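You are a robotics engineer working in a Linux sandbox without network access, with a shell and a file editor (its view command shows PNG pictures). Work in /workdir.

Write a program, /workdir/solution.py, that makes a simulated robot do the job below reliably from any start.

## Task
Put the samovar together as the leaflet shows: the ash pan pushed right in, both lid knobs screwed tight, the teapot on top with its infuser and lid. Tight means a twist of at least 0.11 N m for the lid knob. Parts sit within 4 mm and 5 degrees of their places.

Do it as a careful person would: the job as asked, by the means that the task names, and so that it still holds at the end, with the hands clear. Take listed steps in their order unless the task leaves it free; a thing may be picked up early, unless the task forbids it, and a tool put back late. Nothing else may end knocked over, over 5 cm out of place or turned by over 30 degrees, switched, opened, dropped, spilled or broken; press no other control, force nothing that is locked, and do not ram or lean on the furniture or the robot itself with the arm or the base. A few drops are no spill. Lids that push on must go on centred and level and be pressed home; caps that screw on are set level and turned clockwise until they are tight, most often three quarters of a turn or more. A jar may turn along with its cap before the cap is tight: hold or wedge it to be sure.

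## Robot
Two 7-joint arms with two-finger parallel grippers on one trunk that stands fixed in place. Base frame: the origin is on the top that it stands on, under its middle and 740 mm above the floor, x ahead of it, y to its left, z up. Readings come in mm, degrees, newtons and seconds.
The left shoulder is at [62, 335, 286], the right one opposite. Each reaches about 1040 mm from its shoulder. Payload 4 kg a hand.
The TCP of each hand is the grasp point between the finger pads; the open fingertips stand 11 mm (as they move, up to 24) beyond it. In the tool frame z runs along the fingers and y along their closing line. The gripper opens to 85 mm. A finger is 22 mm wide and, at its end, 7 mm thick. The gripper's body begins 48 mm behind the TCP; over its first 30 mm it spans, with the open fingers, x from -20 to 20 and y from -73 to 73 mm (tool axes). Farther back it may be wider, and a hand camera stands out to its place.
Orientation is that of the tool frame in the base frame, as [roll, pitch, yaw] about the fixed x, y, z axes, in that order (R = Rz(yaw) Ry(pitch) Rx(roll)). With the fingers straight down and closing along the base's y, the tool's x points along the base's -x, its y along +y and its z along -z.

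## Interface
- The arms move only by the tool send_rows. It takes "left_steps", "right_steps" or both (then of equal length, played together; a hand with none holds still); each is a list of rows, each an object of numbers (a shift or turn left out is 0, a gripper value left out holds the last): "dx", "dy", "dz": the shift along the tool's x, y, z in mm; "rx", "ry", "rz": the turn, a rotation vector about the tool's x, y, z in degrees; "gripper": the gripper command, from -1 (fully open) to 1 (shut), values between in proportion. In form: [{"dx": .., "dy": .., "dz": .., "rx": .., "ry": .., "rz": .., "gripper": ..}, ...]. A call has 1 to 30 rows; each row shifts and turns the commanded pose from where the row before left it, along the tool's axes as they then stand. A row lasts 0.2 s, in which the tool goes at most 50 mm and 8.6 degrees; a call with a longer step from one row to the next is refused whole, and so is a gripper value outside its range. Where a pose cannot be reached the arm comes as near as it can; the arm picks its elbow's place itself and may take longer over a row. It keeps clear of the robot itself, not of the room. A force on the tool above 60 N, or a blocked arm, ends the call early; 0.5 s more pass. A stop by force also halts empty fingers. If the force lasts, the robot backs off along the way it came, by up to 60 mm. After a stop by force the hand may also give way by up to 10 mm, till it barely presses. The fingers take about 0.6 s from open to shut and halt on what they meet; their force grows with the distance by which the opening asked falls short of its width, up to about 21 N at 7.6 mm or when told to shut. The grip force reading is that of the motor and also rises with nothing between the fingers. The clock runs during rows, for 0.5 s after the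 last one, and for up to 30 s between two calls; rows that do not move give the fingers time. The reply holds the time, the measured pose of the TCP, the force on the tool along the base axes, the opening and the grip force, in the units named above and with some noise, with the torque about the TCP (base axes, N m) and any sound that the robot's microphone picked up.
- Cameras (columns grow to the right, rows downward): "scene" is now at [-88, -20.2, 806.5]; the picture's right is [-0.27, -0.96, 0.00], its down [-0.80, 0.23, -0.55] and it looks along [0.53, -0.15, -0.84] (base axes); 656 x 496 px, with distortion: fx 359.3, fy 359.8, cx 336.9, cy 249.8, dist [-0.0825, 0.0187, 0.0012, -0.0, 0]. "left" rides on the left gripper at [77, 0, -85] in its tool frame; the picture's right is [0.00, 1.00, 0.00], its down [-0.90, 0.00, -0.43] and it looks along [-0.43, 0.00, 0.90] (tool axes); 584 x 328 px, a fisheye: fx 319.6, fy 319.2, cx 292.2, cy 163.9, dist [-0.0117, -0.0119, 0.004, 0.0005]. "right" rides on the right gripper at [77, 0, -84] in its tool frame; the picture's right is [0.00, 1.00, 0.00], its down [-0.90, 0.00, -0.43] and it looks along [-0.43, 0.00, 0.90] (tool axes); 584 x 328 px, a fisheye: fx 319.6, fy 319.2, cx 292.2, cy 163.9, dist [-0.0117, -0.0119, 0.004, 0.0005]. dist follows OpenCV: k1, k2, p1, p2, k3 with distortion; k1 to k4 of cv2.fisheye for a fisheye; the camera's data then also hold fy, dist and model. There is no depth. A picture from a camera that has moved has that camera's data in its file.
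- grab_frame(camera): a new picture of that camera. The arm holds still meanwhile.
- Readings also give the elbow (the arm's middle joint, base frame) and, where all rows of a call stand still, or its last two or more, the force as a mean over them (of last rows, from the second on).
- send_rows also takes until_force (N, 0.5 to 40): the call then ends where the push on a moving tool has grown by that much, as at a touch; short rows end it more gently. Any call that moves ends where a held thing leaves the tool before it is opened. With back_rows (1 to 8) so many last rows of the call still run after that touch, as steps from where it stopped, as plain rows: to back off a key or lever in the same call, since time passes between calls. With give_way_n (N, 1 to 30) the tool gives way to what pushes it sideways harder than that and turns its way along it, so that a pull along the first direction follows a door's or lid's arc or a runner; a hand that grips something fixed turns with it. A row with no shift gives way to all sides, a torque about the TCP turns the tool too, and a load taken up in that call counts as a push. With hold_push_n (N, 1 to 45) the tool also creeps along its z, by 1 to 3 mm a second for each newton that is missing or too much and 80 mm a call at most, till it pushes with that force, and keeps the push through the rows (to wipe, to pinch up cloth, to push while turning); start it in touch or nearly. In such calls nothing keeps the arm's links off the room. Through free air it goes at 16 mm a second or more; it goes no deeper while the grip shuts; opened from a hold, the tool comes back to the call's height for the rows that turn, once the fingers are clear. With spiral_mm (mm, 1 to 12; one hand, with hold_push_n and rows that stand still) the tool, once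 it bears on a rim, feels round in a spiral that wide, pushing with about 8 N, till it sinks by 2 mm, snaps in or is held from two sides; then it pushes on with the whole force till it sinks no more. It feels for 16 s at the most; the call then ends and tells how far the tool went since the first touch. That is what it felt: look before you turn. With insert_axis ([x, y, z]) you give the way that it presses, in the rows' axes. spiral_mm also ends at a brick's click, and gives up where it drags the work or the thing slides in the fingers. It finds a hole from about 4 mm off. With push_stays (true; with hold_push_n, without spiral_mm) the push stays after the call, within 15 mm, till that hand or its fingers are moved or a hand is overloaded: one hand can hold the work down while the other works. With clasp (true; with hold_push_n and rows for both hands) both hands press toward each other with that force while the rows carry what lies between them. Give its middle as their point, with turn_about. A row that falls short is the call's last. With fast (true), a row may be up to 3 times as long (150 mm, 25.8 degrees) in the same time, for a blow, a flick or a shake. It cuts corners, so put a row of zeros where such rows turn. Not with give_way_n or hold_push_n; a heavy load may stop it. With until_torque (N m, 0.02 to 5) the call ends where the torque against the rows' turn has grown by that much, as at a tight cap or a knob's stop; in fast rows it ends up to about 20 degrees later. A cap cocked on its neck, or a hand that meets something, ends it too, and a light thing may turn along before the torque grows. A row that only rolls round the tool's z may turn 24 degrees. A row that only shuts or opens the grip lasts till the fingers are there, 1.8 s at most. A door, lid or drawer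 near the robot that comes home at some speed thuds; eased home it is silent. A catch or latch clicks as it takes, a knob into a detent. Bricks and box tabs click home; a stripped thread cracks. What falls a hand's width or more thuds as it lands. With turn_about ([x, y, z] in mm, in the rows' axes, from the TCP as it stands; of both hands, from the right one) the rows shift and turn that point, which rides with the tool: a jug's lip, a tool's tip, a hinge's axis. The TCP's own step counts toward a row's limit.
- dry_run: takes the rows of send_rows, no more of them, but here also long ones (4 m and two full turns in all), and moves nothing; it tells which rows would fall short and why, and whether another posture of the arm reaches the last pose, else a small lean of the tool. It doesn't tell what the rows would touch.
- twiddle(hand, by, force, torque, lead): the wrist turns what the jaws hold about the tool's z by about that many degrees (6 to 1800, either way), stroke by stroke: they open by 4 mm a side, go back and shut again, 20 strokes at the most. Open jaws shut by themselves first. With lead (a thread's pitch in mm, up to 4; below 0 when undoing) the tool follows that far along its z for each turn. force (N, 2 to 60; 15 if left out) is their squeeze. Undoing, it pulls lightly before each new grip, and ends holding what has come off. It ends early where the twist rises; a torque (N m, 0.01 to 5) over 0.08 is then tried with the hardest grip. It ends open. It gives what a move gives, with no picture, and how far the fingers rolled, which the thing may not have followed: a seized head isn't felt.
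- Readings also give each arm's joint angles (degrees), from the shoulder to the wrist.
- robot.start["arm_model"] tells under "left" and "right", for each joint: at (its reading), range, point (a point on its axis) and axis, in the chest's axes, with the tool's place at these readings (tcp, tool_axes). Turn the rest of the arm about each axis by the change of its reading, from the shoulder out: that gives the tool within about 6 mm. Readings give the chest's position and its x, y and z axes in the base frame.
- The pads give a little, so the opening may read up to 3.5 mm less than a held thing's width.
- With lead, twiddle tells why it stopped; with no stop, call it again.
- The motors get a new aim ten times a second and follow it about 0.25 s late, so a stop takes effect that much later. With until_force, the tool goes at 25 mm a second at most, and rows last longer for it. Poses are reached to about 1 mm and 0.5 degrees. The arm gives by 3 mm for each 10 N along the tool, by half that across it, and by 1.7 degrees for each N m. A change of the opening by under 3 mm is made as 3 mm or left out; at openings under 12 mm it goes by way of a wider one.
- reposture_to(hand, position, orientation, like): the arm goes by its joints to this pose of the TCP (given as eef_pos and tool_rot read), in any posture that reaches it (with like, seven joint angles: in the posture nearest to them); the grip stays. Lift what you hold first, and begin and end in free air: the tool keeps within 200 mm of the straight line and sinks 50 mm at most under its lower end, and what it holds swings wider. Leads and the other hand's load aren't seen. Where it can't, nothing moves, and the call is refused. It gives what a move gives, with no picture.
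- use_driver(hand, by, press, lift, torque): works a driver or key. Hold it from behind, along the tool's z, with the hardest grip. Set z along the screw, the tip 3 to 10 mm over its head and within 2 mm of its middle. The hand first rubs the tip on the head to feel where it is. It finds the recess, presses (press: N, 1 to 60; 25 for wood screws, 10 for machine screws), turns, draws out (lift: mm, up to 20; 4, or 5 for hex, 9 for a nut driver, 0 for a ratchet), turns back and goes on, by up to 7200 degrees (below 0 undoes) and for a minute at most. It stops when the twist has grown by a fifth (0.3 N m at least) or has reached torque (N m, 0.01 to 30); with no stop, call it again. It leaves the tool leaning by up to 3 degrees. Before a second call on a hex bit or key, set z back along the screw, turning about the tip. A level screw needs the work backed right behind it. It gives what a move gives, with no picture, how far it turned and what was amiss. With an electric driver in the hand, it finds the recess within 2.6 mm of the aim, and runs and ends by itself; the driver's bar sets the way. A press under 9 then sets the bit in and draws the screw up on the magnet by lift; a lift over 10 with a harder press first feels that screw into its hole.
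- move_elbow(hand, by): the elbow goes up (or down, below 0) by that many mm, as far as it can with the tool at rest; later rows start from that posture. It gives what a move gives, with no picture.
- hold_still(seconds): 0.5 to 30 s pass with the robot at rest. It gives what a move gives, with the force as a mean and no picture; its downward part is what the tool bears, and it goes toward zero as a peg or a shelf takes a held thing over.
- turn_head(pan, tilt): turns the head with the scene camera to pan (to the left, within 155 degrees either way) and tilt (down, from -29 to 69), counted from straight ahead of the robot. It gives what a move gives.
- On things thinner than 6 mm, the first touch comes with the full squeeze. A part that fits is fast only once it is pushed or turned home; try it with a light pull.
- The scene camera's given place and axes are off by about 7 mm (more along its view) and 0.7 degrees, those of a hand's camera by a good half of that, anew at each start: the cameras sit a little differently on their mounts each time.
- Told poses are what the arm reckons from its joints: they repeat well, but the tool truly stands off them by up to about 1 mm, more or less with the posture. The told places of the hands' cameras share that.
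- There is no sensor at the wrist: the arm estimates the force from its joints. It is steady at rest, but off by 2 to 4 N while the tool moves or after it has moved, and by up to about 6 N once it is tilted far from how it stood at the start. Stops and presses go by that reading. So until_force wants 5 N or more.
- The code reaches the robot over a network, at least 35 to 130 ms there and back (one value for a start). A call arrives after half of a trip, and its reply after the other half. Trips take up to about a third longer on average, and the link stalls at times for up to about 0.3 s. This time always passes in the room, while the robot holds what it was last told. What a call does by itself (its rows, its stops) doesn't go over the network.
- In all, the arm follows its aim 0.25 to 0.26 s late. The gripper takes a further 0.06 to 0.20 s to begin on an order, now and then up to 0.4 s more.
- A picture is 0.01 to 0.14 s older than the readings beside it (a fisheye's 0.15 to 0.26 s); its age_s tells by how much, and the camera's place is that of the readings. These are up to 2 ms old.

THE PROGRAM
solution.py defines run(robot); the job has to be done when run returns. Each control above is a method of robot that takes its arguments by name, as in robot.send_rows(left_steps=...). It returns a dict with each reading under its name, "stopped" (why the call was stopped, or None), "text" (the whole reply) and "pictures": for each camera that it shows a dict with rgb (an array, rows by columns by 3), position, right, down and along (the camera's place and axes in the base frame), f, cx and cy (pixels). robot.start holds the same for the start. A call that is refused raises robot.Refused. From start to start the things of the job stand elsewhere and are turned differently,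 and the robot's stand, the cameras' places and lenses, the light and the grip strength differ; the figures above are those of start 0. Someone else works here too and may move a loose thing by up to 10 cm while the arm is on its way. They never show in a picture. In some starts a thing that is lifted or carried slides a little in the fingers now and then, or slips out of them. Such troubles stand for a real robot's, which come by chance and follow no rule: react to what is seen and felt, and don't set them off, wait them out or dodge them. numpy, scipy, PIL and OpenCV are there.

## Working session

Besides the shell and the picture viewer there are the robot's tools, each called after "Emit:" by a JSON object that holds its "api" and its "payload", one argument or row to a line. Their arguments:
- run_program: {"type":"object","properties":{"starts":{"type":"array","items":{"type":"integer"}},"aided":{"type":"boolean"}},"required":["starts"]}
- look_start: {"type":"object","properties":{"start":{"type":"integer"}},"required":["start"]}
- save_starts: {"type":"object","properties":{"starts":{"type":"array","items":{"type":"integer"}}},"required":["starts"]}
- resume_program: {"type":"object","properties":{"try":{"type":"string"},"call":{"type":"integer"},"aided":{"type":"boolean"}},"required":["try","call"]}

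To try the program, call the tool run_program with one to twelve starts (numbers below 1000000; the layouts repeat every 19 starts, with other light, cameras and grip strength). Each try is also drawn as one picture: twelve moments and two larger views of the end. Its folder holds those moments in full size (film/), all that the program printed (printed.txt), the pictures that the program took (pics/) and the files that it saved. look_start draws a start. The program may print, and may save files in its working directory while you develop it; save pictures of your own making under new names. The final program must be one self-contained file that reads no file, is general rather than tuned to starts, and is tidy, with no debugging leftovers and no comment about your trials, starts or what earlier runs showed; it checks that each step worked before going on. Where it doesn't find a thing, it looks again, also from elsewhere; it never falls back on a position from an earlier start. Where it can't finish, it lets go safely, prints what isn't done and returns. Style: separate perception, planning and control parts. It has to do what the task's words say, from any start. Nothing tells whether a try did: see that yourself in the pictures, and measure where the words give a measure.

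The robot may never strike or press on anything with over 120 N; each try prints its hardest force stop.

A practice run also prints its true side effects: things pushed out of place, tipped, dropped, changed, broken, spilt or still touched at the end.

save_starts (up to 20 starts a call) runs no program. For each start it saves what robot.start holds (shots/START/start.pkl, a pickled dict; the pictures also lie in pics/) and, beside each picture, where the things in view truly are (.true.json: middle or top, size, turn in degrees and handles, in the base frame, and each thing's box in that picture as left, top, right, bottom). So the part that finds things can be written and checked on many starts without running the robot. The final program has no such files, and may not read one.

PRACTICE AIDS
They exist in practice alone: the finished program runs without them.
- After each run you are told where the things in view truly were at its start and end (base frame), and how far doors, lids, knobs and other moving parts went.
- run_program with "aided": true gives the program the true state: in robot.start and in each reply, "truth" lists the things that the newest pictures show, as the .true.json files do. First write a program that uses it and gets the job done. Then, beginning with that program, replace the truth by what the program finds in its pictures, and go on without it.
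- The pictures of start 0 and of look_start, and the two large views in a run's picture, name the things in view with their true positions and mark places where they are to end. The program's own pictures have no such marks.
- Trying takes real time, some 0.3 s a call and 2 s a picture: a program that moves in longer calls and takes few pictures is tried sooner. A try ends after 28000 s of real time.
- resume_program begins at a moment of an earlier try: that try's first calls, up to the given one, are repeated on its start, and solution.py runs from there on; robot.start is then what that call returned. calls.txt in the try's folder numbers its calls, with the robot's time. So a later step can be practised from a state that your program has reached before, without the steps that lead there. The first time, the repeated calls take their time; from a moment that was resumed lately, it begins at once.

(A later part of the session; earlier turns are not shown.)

```bash
cd /workdir && cat src/g_plan.py
```

```text
from d_body import *  # DEV

# ======================================================================================
# Planning
# ======================================================================================

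HOVER = 75.0  # how far back from a grip the hand looks at the part
STANDOFF = 25.0  # how far ahead of its seat a part is held for the last look
LIFT = 70.0
EASY = 42.0, 52.0  # the risk up to which a transfer is good enough, and one of the pan
REGRIP = 15.0  # the risk of putting a part down and taking it anew
AWKWARD = 88.0  # the cost of a seat from which on the boiler had better stand elsewhere
RIM_PLAY = 12  # by how much less than the fingers at its rim the boiler turns
BULK = hand_balls(85.0)[hand_balls(85.0)[:, 3] > 20]  # the bulk of a hand
JOINT_WEIGHTS = np.array([1.0, 1.0, 0.8, 1.0, 0.7, 0.7, 0.5])


@dataclass
class Stance:
    """A tool pose at which something is done, with the postures on the way there and away again."""
    T: np.ndarray
    path: np.ndarray
    cost: float
    brace: "Stance" = None  # of the other hand, if that has to hold the boiler meanwhile
    on_boiler: np.ndarray = None  # the tool in the boiler's frame, if it holds the boiler

    @property
    def q(self):
        return self.path[0]


@dataclass
class Transfer:
    name: str
    hand: str
    grip: Grip
    pick: Stance
    place: Stance
    seated: bool
    cost: float

    @property
    def risk(self):
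        return self.cost - lean_cost(self.grip.lean)


def other(hand):
    return HANDS[1 - HANDS.index(hand)]


def cheapest(stances):
    """The hand that has the better stance."""
    return min((hand for hand in HANDS if stances[hand]), key=lambda hand: stances[hand].cost)


def way_in(seat, boiler):
    """The offsets from its final pose through which a part comes; without a seat it is put down from above."""
    if seat is None:
        return np.array([LIFT * Z, 0 * Z])
    back = -boiler[:3, :3] @ seat.way
    if back[2] > 0.5:
        return np.array([back * (seat.depth + STANDOFF), 0 * Z])
    return np.array([back * (seat.depth + 10) + 60 * Z, back * (seat.depth + 10), 0 * Z])


def clearing_height(world, name):
    """How far a part has to be lifted to be clear of what it stands in."""
    heights = LIFT + np.arange(0, 70, 10)
    lifted = apply(world.things[name], SHAPES[kind_of(name)].skin) + heights[:, None, None] * Z
    return heights[np.argmax(world.changed(**{name: None}).room(lifted, 0.0) > 8)]


def grips_for(kind, seat):
    """The grips that may serve, the best first. A knob is screwed on from straight above."""
    return sorted((grip for grip in GRIPS[kind] if not (seat and kind == "knob" and grip.lean)), key=lambda g: g.cost)


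def steps_along(offsets, step=12.0):
    return np.vstack([np.linspace(a, b, int(np.linalg.norm(b - a) / step) + 2) for a, b in zip(offsets, offsets[1:])])


def load_balls(kind, held):
    """Balls that stand for a part whose pose in the tool's frame is held."""
    return np.c_[apply(held, SHAPES[kind].skin), np.zeros(len(SHAPES[kind].skin))]


def yaws_for(kind, rest):
    return [0] if REPEATS[kind] == ROUND and rest[1] % 180 == 0 else range(0, 360, 30)


def swept_room(world, tools, balls, offsets=np.zeros((1, 3)), back=(0.0,)):
    """For each tool pose, the least gap while it goes through the offsets and back along its own axis."""
    centres = np.einsum("nij,kj->nki", tools[:, :3, :3], balls[:, :3]) + tools[:, None, :3, 3]
    shifts = offsets[None] - np.array(back)[None, :, None] * tools[:, None, :3, 2]
    return world.room(centres[:, None] + shifts[:, :, None], balls[:, 3], 12.0).min(1)


class Planner:
    """Chooses grips, postures and ways, always for one arm with the other one parked."""

    def __init__(self, arms):
        self.arms, self.parks = arms, {}
        self.random = np.random.default_rng(0)
        self.tried = defaultdict(list)  # for each part, the tool poses at which it was to be taken or seated

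    def room(self, world, hand, q, balls=np.empty((0, 4)), beside=None):
        """For each posture, the least gap from the links and the tool's balls to the room and the robot."""
        arm = self.arms[hand]
        centres, radii = arm.link_balls(q, np.vstack([balls, BULK]))
        d = world.room(centres[:, 4:-len(BULK)], radii[4:-len(BULK)])
        coarse = np.r_[np.ones(len(arm.LINKS), bool), np.arange(len(balls)) % 6 == 0, np.ones(len(BULK), bool)]
        centres, radii = centres[:, coarse], radii[coarse]
        beside = np.atleast_2d(self.parks[other(hand)] if beside is None else beside)
        fixed = np.vstack([self.arms[other(hand)].balls(each, 85.0) for each in beside])
        fixed = fixed[fixed[:, 3] > 10]
        apart = cdist(centres.reshape(-1, 3), fixed[:, :3]).reshape(len(centres), len(radii), -1)
        d = np.minimum(d, (apart - radii[:, None] - fixed[:, 3]).min((1, 2)) - 10)
        own = np.linalg.norm(centres[:, 15:, None] - centres[:, None, :8], axis=-1)
        return np.minimum(d, (own - radii[15:, None] - radii[:8]).min((1, 2)))

    def strain(self, hand, q, near):
        """What a posture costs for being near the joints' ends, twisted, or far from the one before."""
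        twist = 0.06 * (np.abs(q[:, 2]) + np.abs(q[:, 4])) + 0.4 * np.maximum(0, np.abs(q[:, 2]) - 45)
        shunned = 40 * (cdist(q, self.arms[hand].shunned, "chebyshev") < 20).sum(1)
        return np.maximum(0, 22 - self.arms[hand].slack(q)) + twist + shunned + 0.08 * np.linalg.norm((q - near) * JOINT_WEIGHTS, axis=1)

    def stance(self, world, hand, tools, tracks, costs, near, balls, beside=None):
        """The best of these tool poses. From the posture found, the arm can follow that pose's track."""
        arm, rough = self.arms[hand], []
        for T, track, cost in zip(tools, tracks, costs):
            q = arm.postures(track[0])
            if len(q) and arm.reaches(np.array(track)).all():
                rough.append((cost + self.strain(hand, q, near).min(), cost, T, track, q))
        best = None
        for bound, cost, T, track, q in sorted(rough, key=first):
            if best and best.cost < bound + 3:
                break
            path, good = [], np.ones(len(q), bool)
            for waypoint in track:
                q, done = arm.refine(q, waypoint, 7)
                good &= done & (arm.slack(q) > 5)
                path.append(q)
            if good.any():
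                path = np.array(path)[:, good]
                room = self.room(world, hand, path.reshape(-1, 7), balls, beside).reshape(len(track), -1).min(0)
                total = np.mean([self.strain(hand, q, near) for q in path], 0) + 0.5 * (40 - room) + 1e3 * (room < 6)
                i = total.argmin()
                if total[i] < 1e3 and (best is None or cost + total[i] < best.cost):
                    best = Stance(T, path[:, i], cost + total[i])
        return best

    def grip_stance(self, world, hand, name, poses, grip, near, way=None):
        """How to take a part at one of these poses or, given its way in, how to bring it there and let go."""
        tools = poses @ grip.T
        keep = (tools[:, 2, 2] < 0.05) & self.arms[hand].reaches(tools)
        without, there = world.changed(**{name: None}), world.changed(**{name: poses[0]})
        carried = steps_along(np.array([LIFT * Z, 0 * Z]) if way is None else way)
        room = np.full(len(tools), np.inf)
        for scene, opening, how in ((without, grip.width, {}), (there, grip.spread, {}),
                                    (there, grip.spread, dict(back=np.linspace(8, HOVER, 6))),
                                    (without, grip.width, dict(offsets=carried))):
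            if not keep.any():
                return None
            room[keep] = np.minimum(room[keep], swept_room(scene, tools[keep], hand_balls(opening), **how))
            keep &= room > 1.0
        tools, backs = tools[keep], -HOVER * tools[keep, :3, 2]
        tracks = [[moved(T, offset) for offset in ([back, 0 * Z, LIFT * Z] if way is None else [*way, back])]
                  for T, back in zip(tools, backs)]
        costs = 3 * np.maximum(0, 4 - room[keep]) + 0.6 * np.maximum(0, np.degrees(np.arccos(-0.999 * tools[:, 2, 2])) - 45)
        costs += [20 * max(0, sum(max(gap(T, tried)) < 20 for tried in self.tried[name]) - 1) for T in tools]
        return self.stance(without, hand, tools, tracks, costs, near, np.empty((0, 4)))

    def rim_stance(self, world, hand, angles, course, near, beside=None):
        """How to take the boiler by its rim, at one of these angles, and go with it through a course of poses."""
        grips, back = [(turn(Z, angle) @ grip.T, grip.cost) for angle in angles for grip in RIM], shift(z=-HOVER)
        tracks = [[course[0] @ T @ back, *(course @ T), course[-1] @ T @ back] for T, _ in grips]
        stance = self.stance(world.changed(boiler=None), hand, [track[1] for track in tracks], tracks,
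                             [cost for _, cost in grips], near, hand_balls(RIM[0].spread), beside)
        if stance:
            stance.on_boiler = inverse(course[0]) @ stance.T
        return stance

    def placing(self, world, hand, name, goal, seat, grip, near):
        """How to bring a part to its goal. The pan goes in so stiffly that the other hand has to hold the boiler."""
        boiler, helper = world.things["boiler"], other(hand)
        stance = self.grip_stance(world, hand, name, alike(kind_of(name), goal), grip, near, way_in(seat, boiler))
        if stance and seat and name == "pan":
            stance.brace = self.rim_stance(world.changed(pan=None), helper, [0], [boiler], self.parks[helper], stance.path)
            if not stance.brace:
                return None
            stance.cost += stance.brace.cost / 2
        return stance

    def transfer(self, world, name, goal, seat, postures, picks, barred, grips=None):
        """The best way to carry a part to a goal in one grip.

        For each hand and grip, picks keeps how the part is taken, and barred whether the goal is out of reach.
        """
        kind, best = kind_of(name), None
        for grip, hand in itertools.product(grips or grips_for(kind, seat), HANDS):
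            if best and best.cost < grip.cost + 12:
                break
            if (hand, grip) in barred:
                continue
            if (hand, grip) not in picks:
                picks[hand, grip] = self.grip_stance(world, hand, name, alike(kind, world.things[name]), grip, postures[hand])
            pick = picks[hand, grip]
            if not pick or (best and best.cost < grip.cost + pick.cost + 6):
                continue
            place = self.placing(world, hand, name, goal, seat, grip, pick.path[-1])
            if not place:
                barred.add((hand, grip))
                continue
            parked = np.abs(postures[other(hand)] - self.parks[other(hand)]).max() < 10
            cost = grip.cost + pick.cost + place.cost + (0 if parked else 6)
            if best is None or cost < best.cost:
                best = Transfer(name, hand, grip, pick, place, seat is not None, cost)
        return best

    def free_spots(self, world, name, keep_off=()):
        """Clear places on the table to put a part down at, the handiest first."""
        grid = np.mgrid[100:800:25, -600:600:25, 0:1].reshape(3, -1).T.astype(float)
        radius = SHAPES[kind_of(name)].radius
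        room = world.changed(**{name: None}).room(grid[:, None, None] + [[[0, 0, 200.0]]], 0.0, 200.0)[:, 0]
        for each, T in world.things.items():
            if each != name:
                room = np.minimum(room, cdist(grid[:, :2], apply(T, SHAPES[kind_of(each)].skin)[:, :2]).min(1))
        if len(keep_off):
            room = np.minimum(room, cdist(grid[:, :2], keep_off[:, :2]).min(1))
        room = np.minimum(room, world.inside_table(grid)) - radius
        reach = cdist(grid[:, :2], [arm.shoulder[:2] for arm in self.arms.values()])
        cost = (np.maximum(0, 110 - room) + 0.3 * np.maximum(0, 220 - world.inside_table(grid))
                + 0.3 * np.abs(reach - 480).min(1) + 0.3 * np.maximum(0, reach - 620).max(1)
                + 0.08 * np.linalg.norm(grid - world.middle(name), axis=1) + 1e3 * ((room < 25) | (reach.min(1) < 220)))
        spots = []
        while cost.min() < 1e3 and len(spots) < 5:
            spots.append(grid[cost.argmin()])
            cost[np.linalg.norm(grid - spots[-1], axis=1) < 120] = np.inf
        return spots

    def seat_is_free(self, world, seat, limit=np.inf):
        """Whether a part can come to its seat in some grip, at no more than that cost."""
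        kind, goal, way = kind_of(seat.name), world.goal(seat), way_in(seat, world.things["boiler"])
        loose = world.changed(**dict.fromkeys([seat.name, "boiler", *world.fitted]))
        if swept_room(loose, goal[None], load_balls(kind, np.eye(4)), steps_along(way))[0] < 5:
            return False
        for grip, hand in itertools.product(grips_for(kind, seat), HANDS):
            place = grip.cost + 12 < limit and self.placing(world, hand, seat.name, goal, seat, grip, self.parks[hand])
            if place and grip.cost + place.cost < limit:
                return True
        return False

    def seats_are_free(self, world, seats, limit):
        """Whether these parts can come to their seats in turn. Only the first has to get past the loose ones."""
        for seat in seats:
            if not self.seat_is_free(world, seat, limit):
                return False
            things = world.changed(**{each.name: None for each in seats if each.name not in world.fitted}).things
            world = World({**things, seat.name: world.goal(seat)}, world.table, world.fitted | {seat.name})
        return True

    def shunt(self, world, seats, postures):
        """How to slide the open boiler to where these seats are free, if they aren't: the hand, its stance and the course."""
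        if "lid" in world.fitted or self.seats_are_free(world, seats, AWKWARD):
            return None
        boiler, others = world.things["boiler"], world.changed(**dict.fromkeys(world.samovar()))
        skin = np.vstack([apply(T, SHAPES[name].skin) for name, T in world.samovar(np.eye(4)).items()])
        shifts = [0 * X] + [r * rotation(Z, a) @ X for r in (40, 80) for a in range(0, 360, 45)]
        moves = itertools.product(shifts, (0, 25, -25, 50, -50, 75, -75, 100, -100, 130, -130))
        for v, angle in sorted(moves, key=lambda move: np.linalg.norm(move[0]) + 1.2 * abs(move[1]))[1:]:
            goal, angle = moved(boiler @ turn(Z, angle), v), angle + np.sign(angle) * RIM_PLAY
            course = np.array([moved(boiler @ turn(Z, s * angle), s * v) for s in np.linspace(0, 1, 9)])
            points = np.array([apply(T, skin) for T in course])
            room = others.room(points, 0.0, table=False)
            if (room < min(room[0] - 1, 18)).any() or world.inside_table(course[-1, :3, 3]) < 130:
                continue
            if self.seats_are_free(world.changed(**world.samovar(goal)), seats, AWKWARD - 16):
                course = course[:min(9, 1 + 500 // max(abs(angle), 1))]
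                stances = {hand: self.rim_stance(world, hand, range(0, 360, 45), course[[0, len(course) // 2, -1]], postures[hand])
                           for hand in HANDS}
                if any(stances.values()):
                    hand = cheapest(stances)
                    return hand, stances[hand], course
        return self.shunt(world, seats[:1], postures) if len(seats) > 1 else None

    def put_downs(self, world, name, rest, postures, picks, keep_off=(), grips=None):
        """Yields ways to put a part down on a free place so that it rests as asked."""
        kind = kind_of(name)
        for spot in self.free_spots(world, name, keep_off):
            goals = [resting(kind, rest, *spot[:2], yaw) for yaw in yaws_for(kind, rest)]
            found = [self.transfer(world, name, goal, None, postures, picks, set(), grips) for goal in goals]
            yield from sorted(filter(None, found), key=lambda t: t.cost)

    def can_carry(self, world, name, hand, grip, start, goal):
        balls = np.vstack([hand_balls(grip.width), load_balls(kind_of(name), inverse(grip.T))])
        return self.route(world.changed(**{name: None}), hand, start, goal, balls, laden=True) is not None

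    def has_routes(self, world, plan, start):
        """Whether the arm can get to a transfer's part, and on with it."""
        return (self.route(world, plan.hand, start, plan.pick.q, hand_balls(plan.grip.spread)) is not None and
                self.can_carry(world, plan.name, plan.hand, plan.grip, plan.pick.path[-1], plan.place.q))

    def series(self, world, seat, postures, rests, barred):
        """The first of the safest series of transfers that ends on the seat, and the risk of that series.

        On its way the part may be put down to rest in the given ways, from the last of them to the first.
        """
        name, picks = seat.name, {}
        best, risk = self.transfer(world, name, world.goal(seat), seat, postures, picks, barred), np.inf
        if best and self.has_routes(world, best, postures[best.hand]):
            risk = best.risk
        for i, rest in enumerate(rests):
            plans = itertools.islice(self.put_downs(world, name, rest, postures, picks), 24)
            while risk > EASY[kind_of(name) == "pan"] + REGRIP * (i + 1) and (plan := next(plans, None)):
                if plan.risk + REGRIP < risk:
                    there = world.changed(**{name: plan.place.T @ inverse(plan.grip.T)})
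                    total = max(plan.risk, self.series(there, seat, self.parks, rests[:min(i, 1)], barred)[1]) + REGRIP
                    if total < risk and self.has_routes(world, plan, postures[plan.hand]):
                        best, risk = plan, total
        return best if risk < np.inf else None, risk

    def next_transfer(self, world, seat, postures):
        """Straight to the seat if that can be done well, else to a place on the table that brings the part closer."""
        if not self.seat_is_free(world, seat):
            return None
        kind, tilt = kind_of(seat.name), angle_between(world.things[seat.name][:3, 2], Z)
        rests = [rest for rest in PUTS[kind] if angle_between(resting(kind, rest)[:3, 2], Z) < tilt + 20]
        return self.series(world, seat, postures, rests, set())[0]

    def make_way(self, world, seat, postures):
        """How to put a loose part aside that hinders this one; None if there is no such part."""
        name, goal = seat.name, world.goal(seat)
        track = np.vstack([goal[:3, 3] + steps_along(way_in(seat, world.things["boiler"]) * 2), world.middle(name)])
        apart = {each: cdist([world.middle(each)], track).min() for each in world.things
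                 if kind_of(each) in GRIPS and each not in (name, *world.fitted)}
        near = sorted((each for each in apart if apart[each] < 170), key=apart.get)
        for group in [[each] for each in near] + [near] * (len(near) > 1):
            if self.next_transfer(world.changed(**dict.fromkeys(group)), seat, postures):
                for each, rest in ((each, rest) for each in group for rest in PUTS[kind_of(each)]):
                    for plan in self.put_downs(world, each, rest, postures, {}, track):
                        return plan
        return None

    def pluck(self, world, seat, postures):
        """How to bring a part that no proper grip gets at to a free place, held anyhow."""
        name, kind, picks = seat.name, kind_of(seat.name), {}
        T, grips = world.things[name], rough_grips(kind, world.things[name])
        if name not in world.fitted or self.seat_is_free(world, seat):
            for rest in PUTS[kind]:
                for plan in itertools.islice(self.put_downs(world, name, rest, postures, picks, T[None, :3, 3], grips), 5):
                    if self.has_routes(world, plan, postures[plan.hand]):
                        return plan
        return None

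    def set_down(self, world, name, hand, grip, start):
        """How to put the part in the hand down on a free place, upright if that can be done."""
        kind, spots, best = kind_of(name), self.free_spots(world, name), None
        for rest, spot in itertools.product(PUTS[kind], spots):
            if best and (best.cost < 35 or spot is spots[0]):
                break
            goals = [alike(kind, resting(kind, rest, *spot[:2], yaw)) for yaw in yaws_for(kind, rest)]
            found = [self.grip_stance(world, hand, name, poses, grip, start, way_in(None, None)) for poses in goals]
            stance = min(filter(None, [best, *found]), key=lambda each: each.cost, default=None)
            if stance is not best and self.can_carry(world, name, hand, grip, start, stance.q):
                best = stance
        return best

    def view(self, world, hand, point, distance, near, closer=0.0):
        """A stance from which the hand's camera sees a point, and from which the hand can come that much closer."""
        aims = [(0, 0)] + list(itertools.product(range(0, 360, 45), (20, 40)))
        tools, costs = [], []
        for yaw, lean in aims:
            T = pose(point, rotation(Z, yaw)) @ turn(Y, 180 + lean) @ shift(z=-distance)
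            if world.room(np.linspace(T[:3, 3], point - 55 * T[:3, 2], 16)[None], 0.0)[0] > 5:
                tools += [T @ turn(Z, roll) for roll in range(0, 360, 45)]
                costs += [lean] * 8
        tracks = [[T, T @ shift(z=closer)] for T in tools]
        return self.stance(world, hand, tools, tracks, costs, near, hand_balls(85.0))

    def route(self, world, hand, start, goal, balls, beside=None, laden=False):
        """Postures to go through from start to goal, or None. A load is kept away from the table's edge."""
        arm, ends, halfway = self.arms[hand], np.array([start, goal]), (start + goal) / 2
        at_ends, places = self.room(world, hand, ends, balls, beside), arm.tool_places(ends)
        inland = min(world.inside_table(places).min(), 200) if laden else -np.inf

        def clear(q):
            allowed = np.minimum((at_ends - 2 + 0.7 * cdist(q, ends, "chebyshev")).min(1), margin)
            return (self.room(world, hand, q, balls, beside) >= allowed) & (world.inside_table(arm.tool_places(q)) > inland - stray)

        bases = [(start, places[0]), (goal, places[1]), (halfway, places.mean(0) - 60 * Z)]
        raised = [arm.refine(q, pose(place + height * Z, arm.tool_pose(q)[:3, :3]), 12) for q, place in bases for height in (60, 130, 220)]
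        anchors = np.vstack([ends, *(q[done] for q, done in raised), self.parks.get(hand, start)])
        for margin, stray, count, spread in ((28, 15, 60, 15), (22, 30, 200, 30), (12, np.inf, 300, 50)):
            a, b = anchors[self.random.integers(len(anchors), size=(2, count))]
            more = np.vstack([anchors[2:], a + (b - a) * self.random.random((count, 1)) + self.random.normal(0, spread, (count, 7))])
            more = more[(arm.slack(more) > 8) & (arm.forward(more)[2][:, 2, 2] < 0)]
            nodes = np.vstack([ends, more[clear(more)] if len(more) else more])
            climbs = 0.2 * laden * np.maximum(0, arm.tool_places(nodes)[:, 2] - places[:, 2].max())
            lengths, checked = cdist(nodes * JOINT_WEIGHTS, nodes * JOINT_WEIGHTS) + 12 + climbs + climbs[:, None], set()
            for _ in range(150):
                before = dijkstra(lengths, indices=1, return_predecessors=True)[1]
                path = [0]
                while path[-1] >= 0 and path[-1] != 1:
                    path.append(before[path[-1]])
                if path[-1] < 0:
                    break
                for i, j in set(zip(path, path[1:])) - checked:
                    if not clear(np.linspace(nodes[i], nodes[j], int(lengths[i, j] / 2))).all():
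                        lengths[i, j] = lengths[j, i] = 0
                        break
                    checked.add((i, j))
                else:
                    return nodes[path[1:]]
        return None

    def choose_parks(self, world, postures):
        """For each arm, a posture with the hand high, close to the shoulder and away from the samovar."""
        self.parks = dict(postures)
        for hand, arm in self.arms.items():
            q = np.array([(q1, 14, 0, 66, 0, 100, np.clip(postures[hand][6], -90, 90)) for q1 in range(-120, 121, 10)], float)
            tool = arm.tool_places(q)
            away = np.minimum(np.linalg.norm((tool - world.middle("boiler"))[:, :2], axis=1), 480)
            room = world.room(arm.link_balls(q)[0][:, 4:], 120.0)
            self.parks[hand] = q[np.argmax(away + np.minimum(np.abs(tool[:, 1]), 450) + 0.2 * tool[:, 0] + 10 * room)]
```

```bash
cd /workdir && cat src/c_parts.py
```

```text
from b_shape import *  # DEV


def boiler_shape():
    s = Shape()
    s.box((-70, -70, 10.4), (-23.1, 70, 45.8), BRASS).box((23.1, -70, 10.4), (70, 70, 45.8), BRASS)
    s.box((-70, -70, 10.4), (70, 70, 14.4), BRASS).box((-70, -70, 38.8), (70, 70, 45.8), BRASS)
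    s.box((-23.1, -69.8, 14.4), (23.1, 69, 38.8), HOLLOW).box((-70, 69, 10.4), (70, 70, 45.8), BRASS)
    for x in (-58, -46, -34.2, 34.2, 46, 58):
        s.lathe([(4.8, 0, BLACK), (0, 0, BLACK)], (x, -70.1, 25.8), Y)
    for x, y in itertools.product((-54, 54), repeat=2):
        s.lathe([(8, 0, BLACK), (8, 10.4, BLACK)], (x, y, 0))
    s.lathe([(50.3, 45.8, COPPER), (66, 54.3, COPPER), (72.5, 72.6, COPPER), (72.7, 139, COPPER), (71.2, 160.1, COPPER),
             (68, 160.1, IRON), (68, 70, IRON), (56.1, 54.6, STEEL), (22.3, 54.6, IRON), (22.3, 180, STEEL),
             (20.1, 180, HOLLOW), (20.1, 60, HOLLOW), (0, 60, HOLLOW)])
    s.moat = MOAT
    s.tube([(-69, 0, 72.2), (-120, 0, 72.2)], [6.9, 6.9], BRASS)
    s.lathe([(0, 59.8, BRASS), (10.8, 59.8, BRASS), (10.8, 86, BRASS), (5.9, 86, HOLLOW), (5.9, 79.7, HOLLOW),
             (0, 79.7, HOLLOW)], (-120, 0, 0))
    return s.tube([(-126, 0, 72.2), (-146.5, 0, 71.7), (-150.3, 0, 66.4), (-152.1, 0, 50.3)], [4.9] * 4, BRASS)


def pan_shape():
    s = Shape().box((-22, 0, 0.3), (22, 57.2, 2.3), BLACK).box((-19.5, 57.2, 1.6), (19.5, 62.7, 19.1), BLACK)
    for low, high in ((-22, 0), (-19.7, 57.2)), ((19.7, 0), (22, 57.2)), ((-22, 54.5), (22, 57.2)), ((-22, 0), (22, 3)):
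        s.box((*low, 0.3), (*high, 20.8), BLACK)
    return s.box((-29, -2, 0), (29, 0, 27.8), BRASS).box((-6.8, -41.7, 8.4), (6.8, -2, 21.7), BROWN)


def handle_shape():
    s = Shape().lathe([(0, 0, BRASS), (4, 0, BRASS), (4.7, 1.9, BRASS), (4.7, 20.4, BRASS), (8, 20.4, BRASS),
                       (8, 22.8, BRASS), (4, 22.8, BRASS), (4, 26.6, BRASS)])
    return s.rounded_box((-4.1, -14.7, 25.6), (4.1, 14.7, 46.9), 2.5, BROWN)


def lid_shape():
    s = Shape().lathe([(64.6, 0, COPPER), (64.6, 5.9, COPPER), (72.2, 5.9, COPPER), (72.2, 8.8, COPPER),
                       (27.7, 15.4, COPPER), (27.7, 29.8, COPPER), (24.1, 29.8, COPPER), (24.1, 14.3, COPPER),
                       (62.6, 5.9, COPPER), (62.6, 0, COPPER), (64.6, 0, COPPER)])
    for x in (-STUD, STUD):
        s.lathe([(7, 8, BRASS), (7, 19.9, BRASS), (2.7, 19.9, BRASS), (2.7, 31.5, BRASS), (0, 31.5, BRASS)], (x, 0, 0))
    return s


def teapot_shape():
    s = Shape().lathe([(0, 0, TEAL), (24.1, 0, TEAL), (24.1, 5.4, TEAL), (32.5, 5.4, TEAL), (36.8, 14, TEAL),
                       (41, 22.7, CREAM), (41, 32.3, TEAL), (39.7, 40, TEAL), (36.4, 47.5, TEAL), (29.5, 55.6, TEAL),
                       (25.8, 59.3, TEAL), (25.8, 71.3, CREAM), (22, 71.3, ANY), (22, 10, ANY), (0, 10, ANY)])
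    s.tube([(-39, 0, 25), (-55.5, 0, 31.5), (-61, 0, 54), (-70.5, 0, 61)], [5] * 4, TEAL)
    return s.tube([(27, 0, 48.3), (55, 0, 51.8), (64.3, 0, 47.4), (67.5, 0, 35), (61.5, 0, 22.6), (35, 0, 20.2)], [4] * 6, BLACK)


def leaflet_shape():
    """The leaflet and its strut, with a margin."""
    s = Shape().box((-222, 0, -8), (222, 309, 10), CREAM, LEAFLET_FACE)
    return s.box((-222, 0, -10), (222, 272, 8), CREAM, shift(y=96.5) @ turn(X, 102))


STUD = 55.0  # from the middle of the lid
BOILER_TOP = 163.0
MOAT = 22.3, 68.0, 68.0  # the water space round the boiler's chimney
LEAFLET_FACE = shift(y=-96.5) @ turn(X, 62)
BLOCK = np.array([80, 22, 15.2])
TABLE_DEPTH = 860.0
SHAPES = dict(
    boiler=boiler_shape(), pan=pan_shape(), handle=handle_shape(), lid=lid_shape(), teapot=teapot_shape(),
    leaflet=leaflet_shape(),
    insert=Shape().lathe([(0, 0, IRON), (16.5, 0, IRON), (18.1, 2.8, IRON), (18.1, 90, IRON), (22.5, 90, IRON),
                          (22.5, 100.4, IRON), (21.2, 102, IRON), (15, 102, HOLLOW), (15, 5, HOLLOW), (0, 5, HOLLOW)]),
    knob=Shape().lathe([(0, 8, HOLLOW), (3.5, 8, HOLLOW), (3.5, 0, BRASS), (8.4, 0, BRASS), (8.4, 11.4, BLACK),
                        (10.8, 14.6, BLACK), (10.8, 28.4, BLACK), (8.1, 32.8, BLACK), (0, 32.8, BLACK)]),
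    ring=Shape().lathe([(24.5, 0, BRASS), (28.8, 0, BRASS), (28.8, 31.9, BRASS), (25.1, 31.9, BRASS), (24.5, 0, BRASS)]),
    infuser=Shape().lathe([(0, 0, STEEL), (17.4, 0, STEEL), (21, 5.8, STEEL), (21, 39, STEEL), (25.8, 39, STEEL),
                           (25.8, 50.5, STEEL), (19.1, 50.5, IRON), (19.1, 4, STEEL), (0, 4, STEEL)]),
    potlid=Shape().lathe([(0, 0, TEAL), (18, 0, TEAL), (18, 6, TEAL), (26, 6, TEAL), (26, 7.6, TEAL),
                          (17.2, 12, TEAL), (7.4, 13.8, BLACK), (7.4, 27.2, BLACK), (5, 30.3, BLACK), (0, 30.3, BLACK)]),
    block=Shape().box(BLOCK * (-1, -1, 0), BLOCK, WOOD).lathe(
        [(9.8, 15.2, WOOD), (9.8, 30, WOOD), (5.6, 30, BROWN), (5.6, 17, BROWN), (0, 17, BROWN)], (-56, 0, 0)),
    mast=Shape().tube([(0, 0, 0), (0, 0, 42)], [52, 52], ANY).box((-130, -27, 42), (92, 27, 102), ANY)
    .tube([(-15, 0, 100), (-160, 0, 720)], [30, 30], ANY),
    head=Shape().tube([(-110, 0, 700), (-110, 0, 900)], [90, 90], ANY),
    wall=Shape().box((-1500, 0, 0), (1500, 400, 1500), ANY),
)
for each in SHAPES.values():
    each.done()

# How often a part looks the same in one turn about its own axis.
ROUND = 24
REPEATS = dict(boiler=1, pan=1, handle=2, insert=ROUND, lid=2, knob=ROUND, ring=ROUND, teapot=1, infuser=ROUND,
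               potlid=ROUND, block=1, leaflet=1)

# The materials that give a thing away.
SIGNS = dict(boiler=[COPPER, BRASS, HOLLOW, IRON], lid=[COPPER], block=[WOOD], teapot=[TEAL], potlid=[TEAL], ring=[BRASS],
             pan=[BLACK, BROWN], insert=[IRON, HOLLOW], infuser=[IRON], knob=[BLACK, BRASS], handle=[BROWN, BRASS])

# The turns about the vertical by which a thing is easily mistaken.
FLIPS = dict(boiler=(0, 90, 180, 270), teapot=(0, 180), block=(0, 180), pan=(0, 180))

# The ways that a part can rest on the table, as turns about its x and y axes; the first is upright.
RESTS = dict(
    pan=[(0, 0), (-90, 0), (187, 0), (-90, 83), (-90, -83)], handle=[(0, 0), (0, 99), (0, 180)], insert=[(0, 0), (0, 87), (0, 180)],
    lid=[(0, 0), (180, 0)], knob=[(0, 0), (0, 90), (0, 180)], ring=[(0, 0), (0, 90)],
    teapot=[(0, 0), (105, 0), (-105, 0), (180, 0)], infuser=[(0, 0), (0, 82), (0, 180)], potlid=[(0, 0), (0, 133)],
    boiler=[(0, 0)], block=[(0, 0)], leaflet=[(0, 0)],
)

# The ways that a part can be put down. The teapot's lid rights itself from a small tilt.
PUTS = dict(RESTS, potlid=[(0, 0), (0, 25), (0, 133)])


def resting(kind, rest, x=0.0, y=0.0, yaw=0.0, floor=0.0):
    """The pose of a part that rests in that way with its middle over (x, y)."""
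    R = rotation(Z, yaw) @ rotation(Y, rest[1]) @ rotation(X, rest[0])
    middle = R @ SHAPES[kind].centre
    return pose((x - middle[0], y - middle[1], floor - (SHAPES[kind].hull @ R[2]).min()), R)


def all_rests(kind):
    """Ways to rest that are spread evenly over all that a part can take when it leans on something."""
    if REPEATS[kind] == ROUND:
        return [(0, tilt) for tilt in range(20, 161, 28)]
    return [(137.5 * i, float(np.degrees(np.arcsin(s)))) for i, s in enumerate(np.linspace(0.97, -0.97, 40)[:40 // REPEATS[kind]])]


def alike(kind, T):
    """All poses in which the part looks and works as it does at T."""
    return np.array([T @ turn(Z, 360 * i / REPEATS[kind]) for i in range(REPEATS[kind])])


def nearest_alike(kind, T, near):
    """Of the poses in which the part looks and works as it does at T, the one that is turned most like near."""
    if REPEATS[kind] == ROUND:
        return pose(T[:3, 3], swing(near[:3, 2], T[:3, 2]) @ near[:3, :3])
    return min(alike(kind, T), key=lambda each: gap(each, near)[1])


def finger_tip(opening):
    """How far the fingertips stand beyond the TCP."""
    return np.sqrt(57.0 ** 2 - (opening / 2 - 6.2) ** 2) - 33.0


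# The straight edges of a pad that its hand's camera sees, from the middle of its inner face's tip.
PAD_LINES = np.array([[(-11, 0.12, -35), (-11, 0.12, -7)], [(-5, 0, 0.13), (5, 0, 0.13)],
                      [(9.5, 1, -0.85), (9.5, 6, -0.85)], [(11, 1.8, -35), (11, 1.8, -6)],
                      [(11, 6.75, -35), (11, 6.75, -6)], [(11, 1.5, -37.22), (11, 6.5, -37.22)]])


def fingers_shape(opening):
    """What a hand's camera sees of its own gripper, in the tool's frame."""
    s, y, tip = Shape(), opening / 2, finger_tip(opening)
    for side in (1, -1):
        s.box((-11, side * y, tip - 37.5), (11, side * (y + 7), tip), BLACK)
        s.box((-9, side * (y + 7), tip - 52), (9, side * (y + 14), tip - 6), BLACK)
        s.box((-19.5, side * (y - 1), tip - 56), (19.5, side * (y + 13), tip - 38), BLACK)
        coupler = shift(0, side * (y + 17), tip - 48) @ turn(X, side * (36 - opening / 3))
        s.box((-14, -11, -45), (14, 11, 6), BLACK, coupler)
        knuckle = shift(0, side * (y + 6), tip - 45) @ turn(X, -side * np.degrees(np.arcsin((y - 6.2) / 57)))
        s.box((-20, -8, -57), (20, 8, 0), BLACK, knuckle)
    return s.done()


@dataclass(eq=False)
class Grip:
    T: np.ndarray  # the tool in the part's frame
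    width: float
    lean: float  # of the tool from the part's axis
    spread: float  # the opening with which the hand comes and goes
    cost: float
    blind: bool = False  # the hand's camera can't tell how the part lies in the fingers
    give: float = 4.0  # by how much the opening may differ from the width


def lean_cost(lean):
    return abs(lean) * (0.5 if lean > 0 else 0.8)


def grips_at(point, width, holds, headings=(0,), leans=range(-165, 181, 15)):
    """Grips across a point. Each hold says how far from the pads' tips and middles the point lies."""
    found = []
    for yaw, lean, (rank, (depth, aside)) in itertools.product(headings, leans, enumerate(holds)):
        side = np.sign(np.sin(np.radians(2 * lean)).round(6))
        if side or not aside:
            T = pose(point, rotation(Z, yaw)) @ turn(Y, 180 + lean) @ shift(aside * side, 0, depth - finger_tip(width))
            cost = 6 * rank + lean_cost(lean)
            found += [Grip(T, width, lean, width + 14, cost), Grip(T, width, lean, width + 7, cost + 20)]
    return found


def grips_by_the_ends(length):
    """Grips for a short round part that lies too close to something to be taken by its sides."""
    T = shift(z=length / 2) @ turn(X, 90) @ turn(Y, 90)
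    return [Grip(T @ shift(z=depth - finger_tip(length)), length, 90, length + 10, 110) for depth in (6, 3)]


def rough_grips(kind, T):
    """Grips from all sides about the middle of a part that lies at T. It may turn as the fingers shut."""
    found = []
    for yaw, lean, depth in itertools.product(range(0, 360, 20), (0, 20, -20, 40, -40), (5, 0)):
        tool = inverse(T) @ pose(apply(T, SHAPES[kind].centre), rotation(Z, yaw)) @ turn(Y, 180 + lean)
        across = apply(inverse(tool), SHAPES[kind].hull)[:, 1]
        width = np.ptp(across)
        if width < 78:
            tool = tool @ shift(0, across.min() + width / 2, depth - finger_tip(width))
            found.append(Grip(tool, width, lean, width + 7, width + 0.3 * abs(lean) - 3 * depth, True, max(width - 6, 4)))
    return sorted(found, key=lambda grip: grip.cost)


def pan_grips():
    """Next to the pan's front plate, the fingers can't slip far when they push."""
    near, far = (grips_at((0, y, 15), 14, [(8, 0), (5, 0)], (90, -90)) for y in (-19, -29))
    for grip in near + far:
        grip.blind = grip.T[1, 0] < -0.3
        grip.cost += 10 * grip.blind + 30 * (grip in far)
    return near + far


def handle_grips():
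    """A handle that lies flat leaves room for no more than the pads' tips or corners; upside down, it offers its pin."""
    good = grips_at((0, 0, 37), 29.3, [(8, 0), (5, 0)], leans=range(-75, 76, 15))
    scant = grips_at((0, 0, 32), 29.3, [(3, -8)], leans=(45, -45, 60, -60, 75, -75))
    scant += grips_at((0, 0, 35), 29.3, [(2.5, 0)], leans=(90, -90))
    scant += grips_at((0, 0, 5), 9.4, [(3, -5)], leans=(120, -120, 135, -135, 150, -150))
    return good + [replace(grip, cost=grip.cost + 12) for grip in scant]


# Grips on the boiler's rim, across from its slot.
RIM = [Grip(shift(0, 70.3, 152) @ turn(Z, yaw) @ turn(Y, 180 + lean) @ shift(z=10 - finger_tip(6)), 6, lean, 28, 0.3 * abs(lean))
       for yaw in (0, 180) for lean in (0, 25, -25, 50)]
GRIPS = dict(
    pan=pan_grips(),
    handle=handle_grips(),
    insert=grips_at((0, 0, 96), 45, [(5.5, 0), (3, 0)]),
    lid=grips_at((0, 0, 23.5), 55.3, [(5.5, 0), (3, 0), (3, 4)], range(0, 180, 15), range(-60, 61, 15)),
    knob=grips_at((0, 0, 22), 21.4, [(6, 0), (6, -5), (3, -4)]) + grips_by_the_ends(32.8),
    ring=grips_at((0, 0, 19), 57.6, [(10, 0), (6, 0)]),
    teapot=grips_at((0, 0, 66.5), 51.6, [(5, 0), (3, 0)], range(0, 360, 15), range(-60, 61, 15)),
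    infuser=grips_at((0, 0, 45), 51.6, [(5, 0), (3, 0)]),
    potlid=grips_at((0, 0, 22), 14.8, [(6, 0), (3.5, 0), (3, 4)]) + grips_at((0, 0, 7), 52, [(6, 0)], leans=(75, 90, -75, -90)),
)


@dataclass
class Seat:
    """Where a part belongs, in the frame of the boiler, and how it goes in."""
    name: str
    on: str
    place: tuple
    depth: float
    way: tuple = (0, 0, -1)
    thread: float = 0.0  # how far it is screwed on after it bears
    play: float = 0.0  # how far off its carrier's middle it surely goes in
    proof: float = 0.28  # how well its model must suit a picture to tell it from the empty seat


SEATS = [
    Seat("pan", "boiler", (0, -70, 15.7), 63, (0, 1, 0)),
    Seat("handle", "boiler", (-120, 0, 66.4), 20),
    Seat("insert", "boiler", (0, 0, 90.2), 90, proof=0.42),
    Seat("lid", "boiler", (0, 0, 154.3), 22),
    Seat("knob 1", "lid", (-STUD, 0, 175.0), 12, thread=3.1),
    Seat("knob 2", "lid", (STUD, 0, 175.0), 12, thread=3.1),
    Seat("ring", "insert", (0, 0, 184.1), 7, play=1.2),
    Seat("teapot", "ring", (0, 0, 210.3), 5.7, play=0.6),
    Seat("infuser", "teapot", (0, 0, 242.9), 39, play=0.8, proof=0.47),
    Seat("potlid", "infuser", (0, 0, 287.9), 5.5, play=0.5, proof=0.54),
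]
SEAT_OF = {seat.name: seat for seat in SEATS}
PLACES = {"boiler": np.eye(4), **{seat.name: pose(seat.place) for seat in SEATS}}


def kind_of(name):
    return name.split()[0]
```

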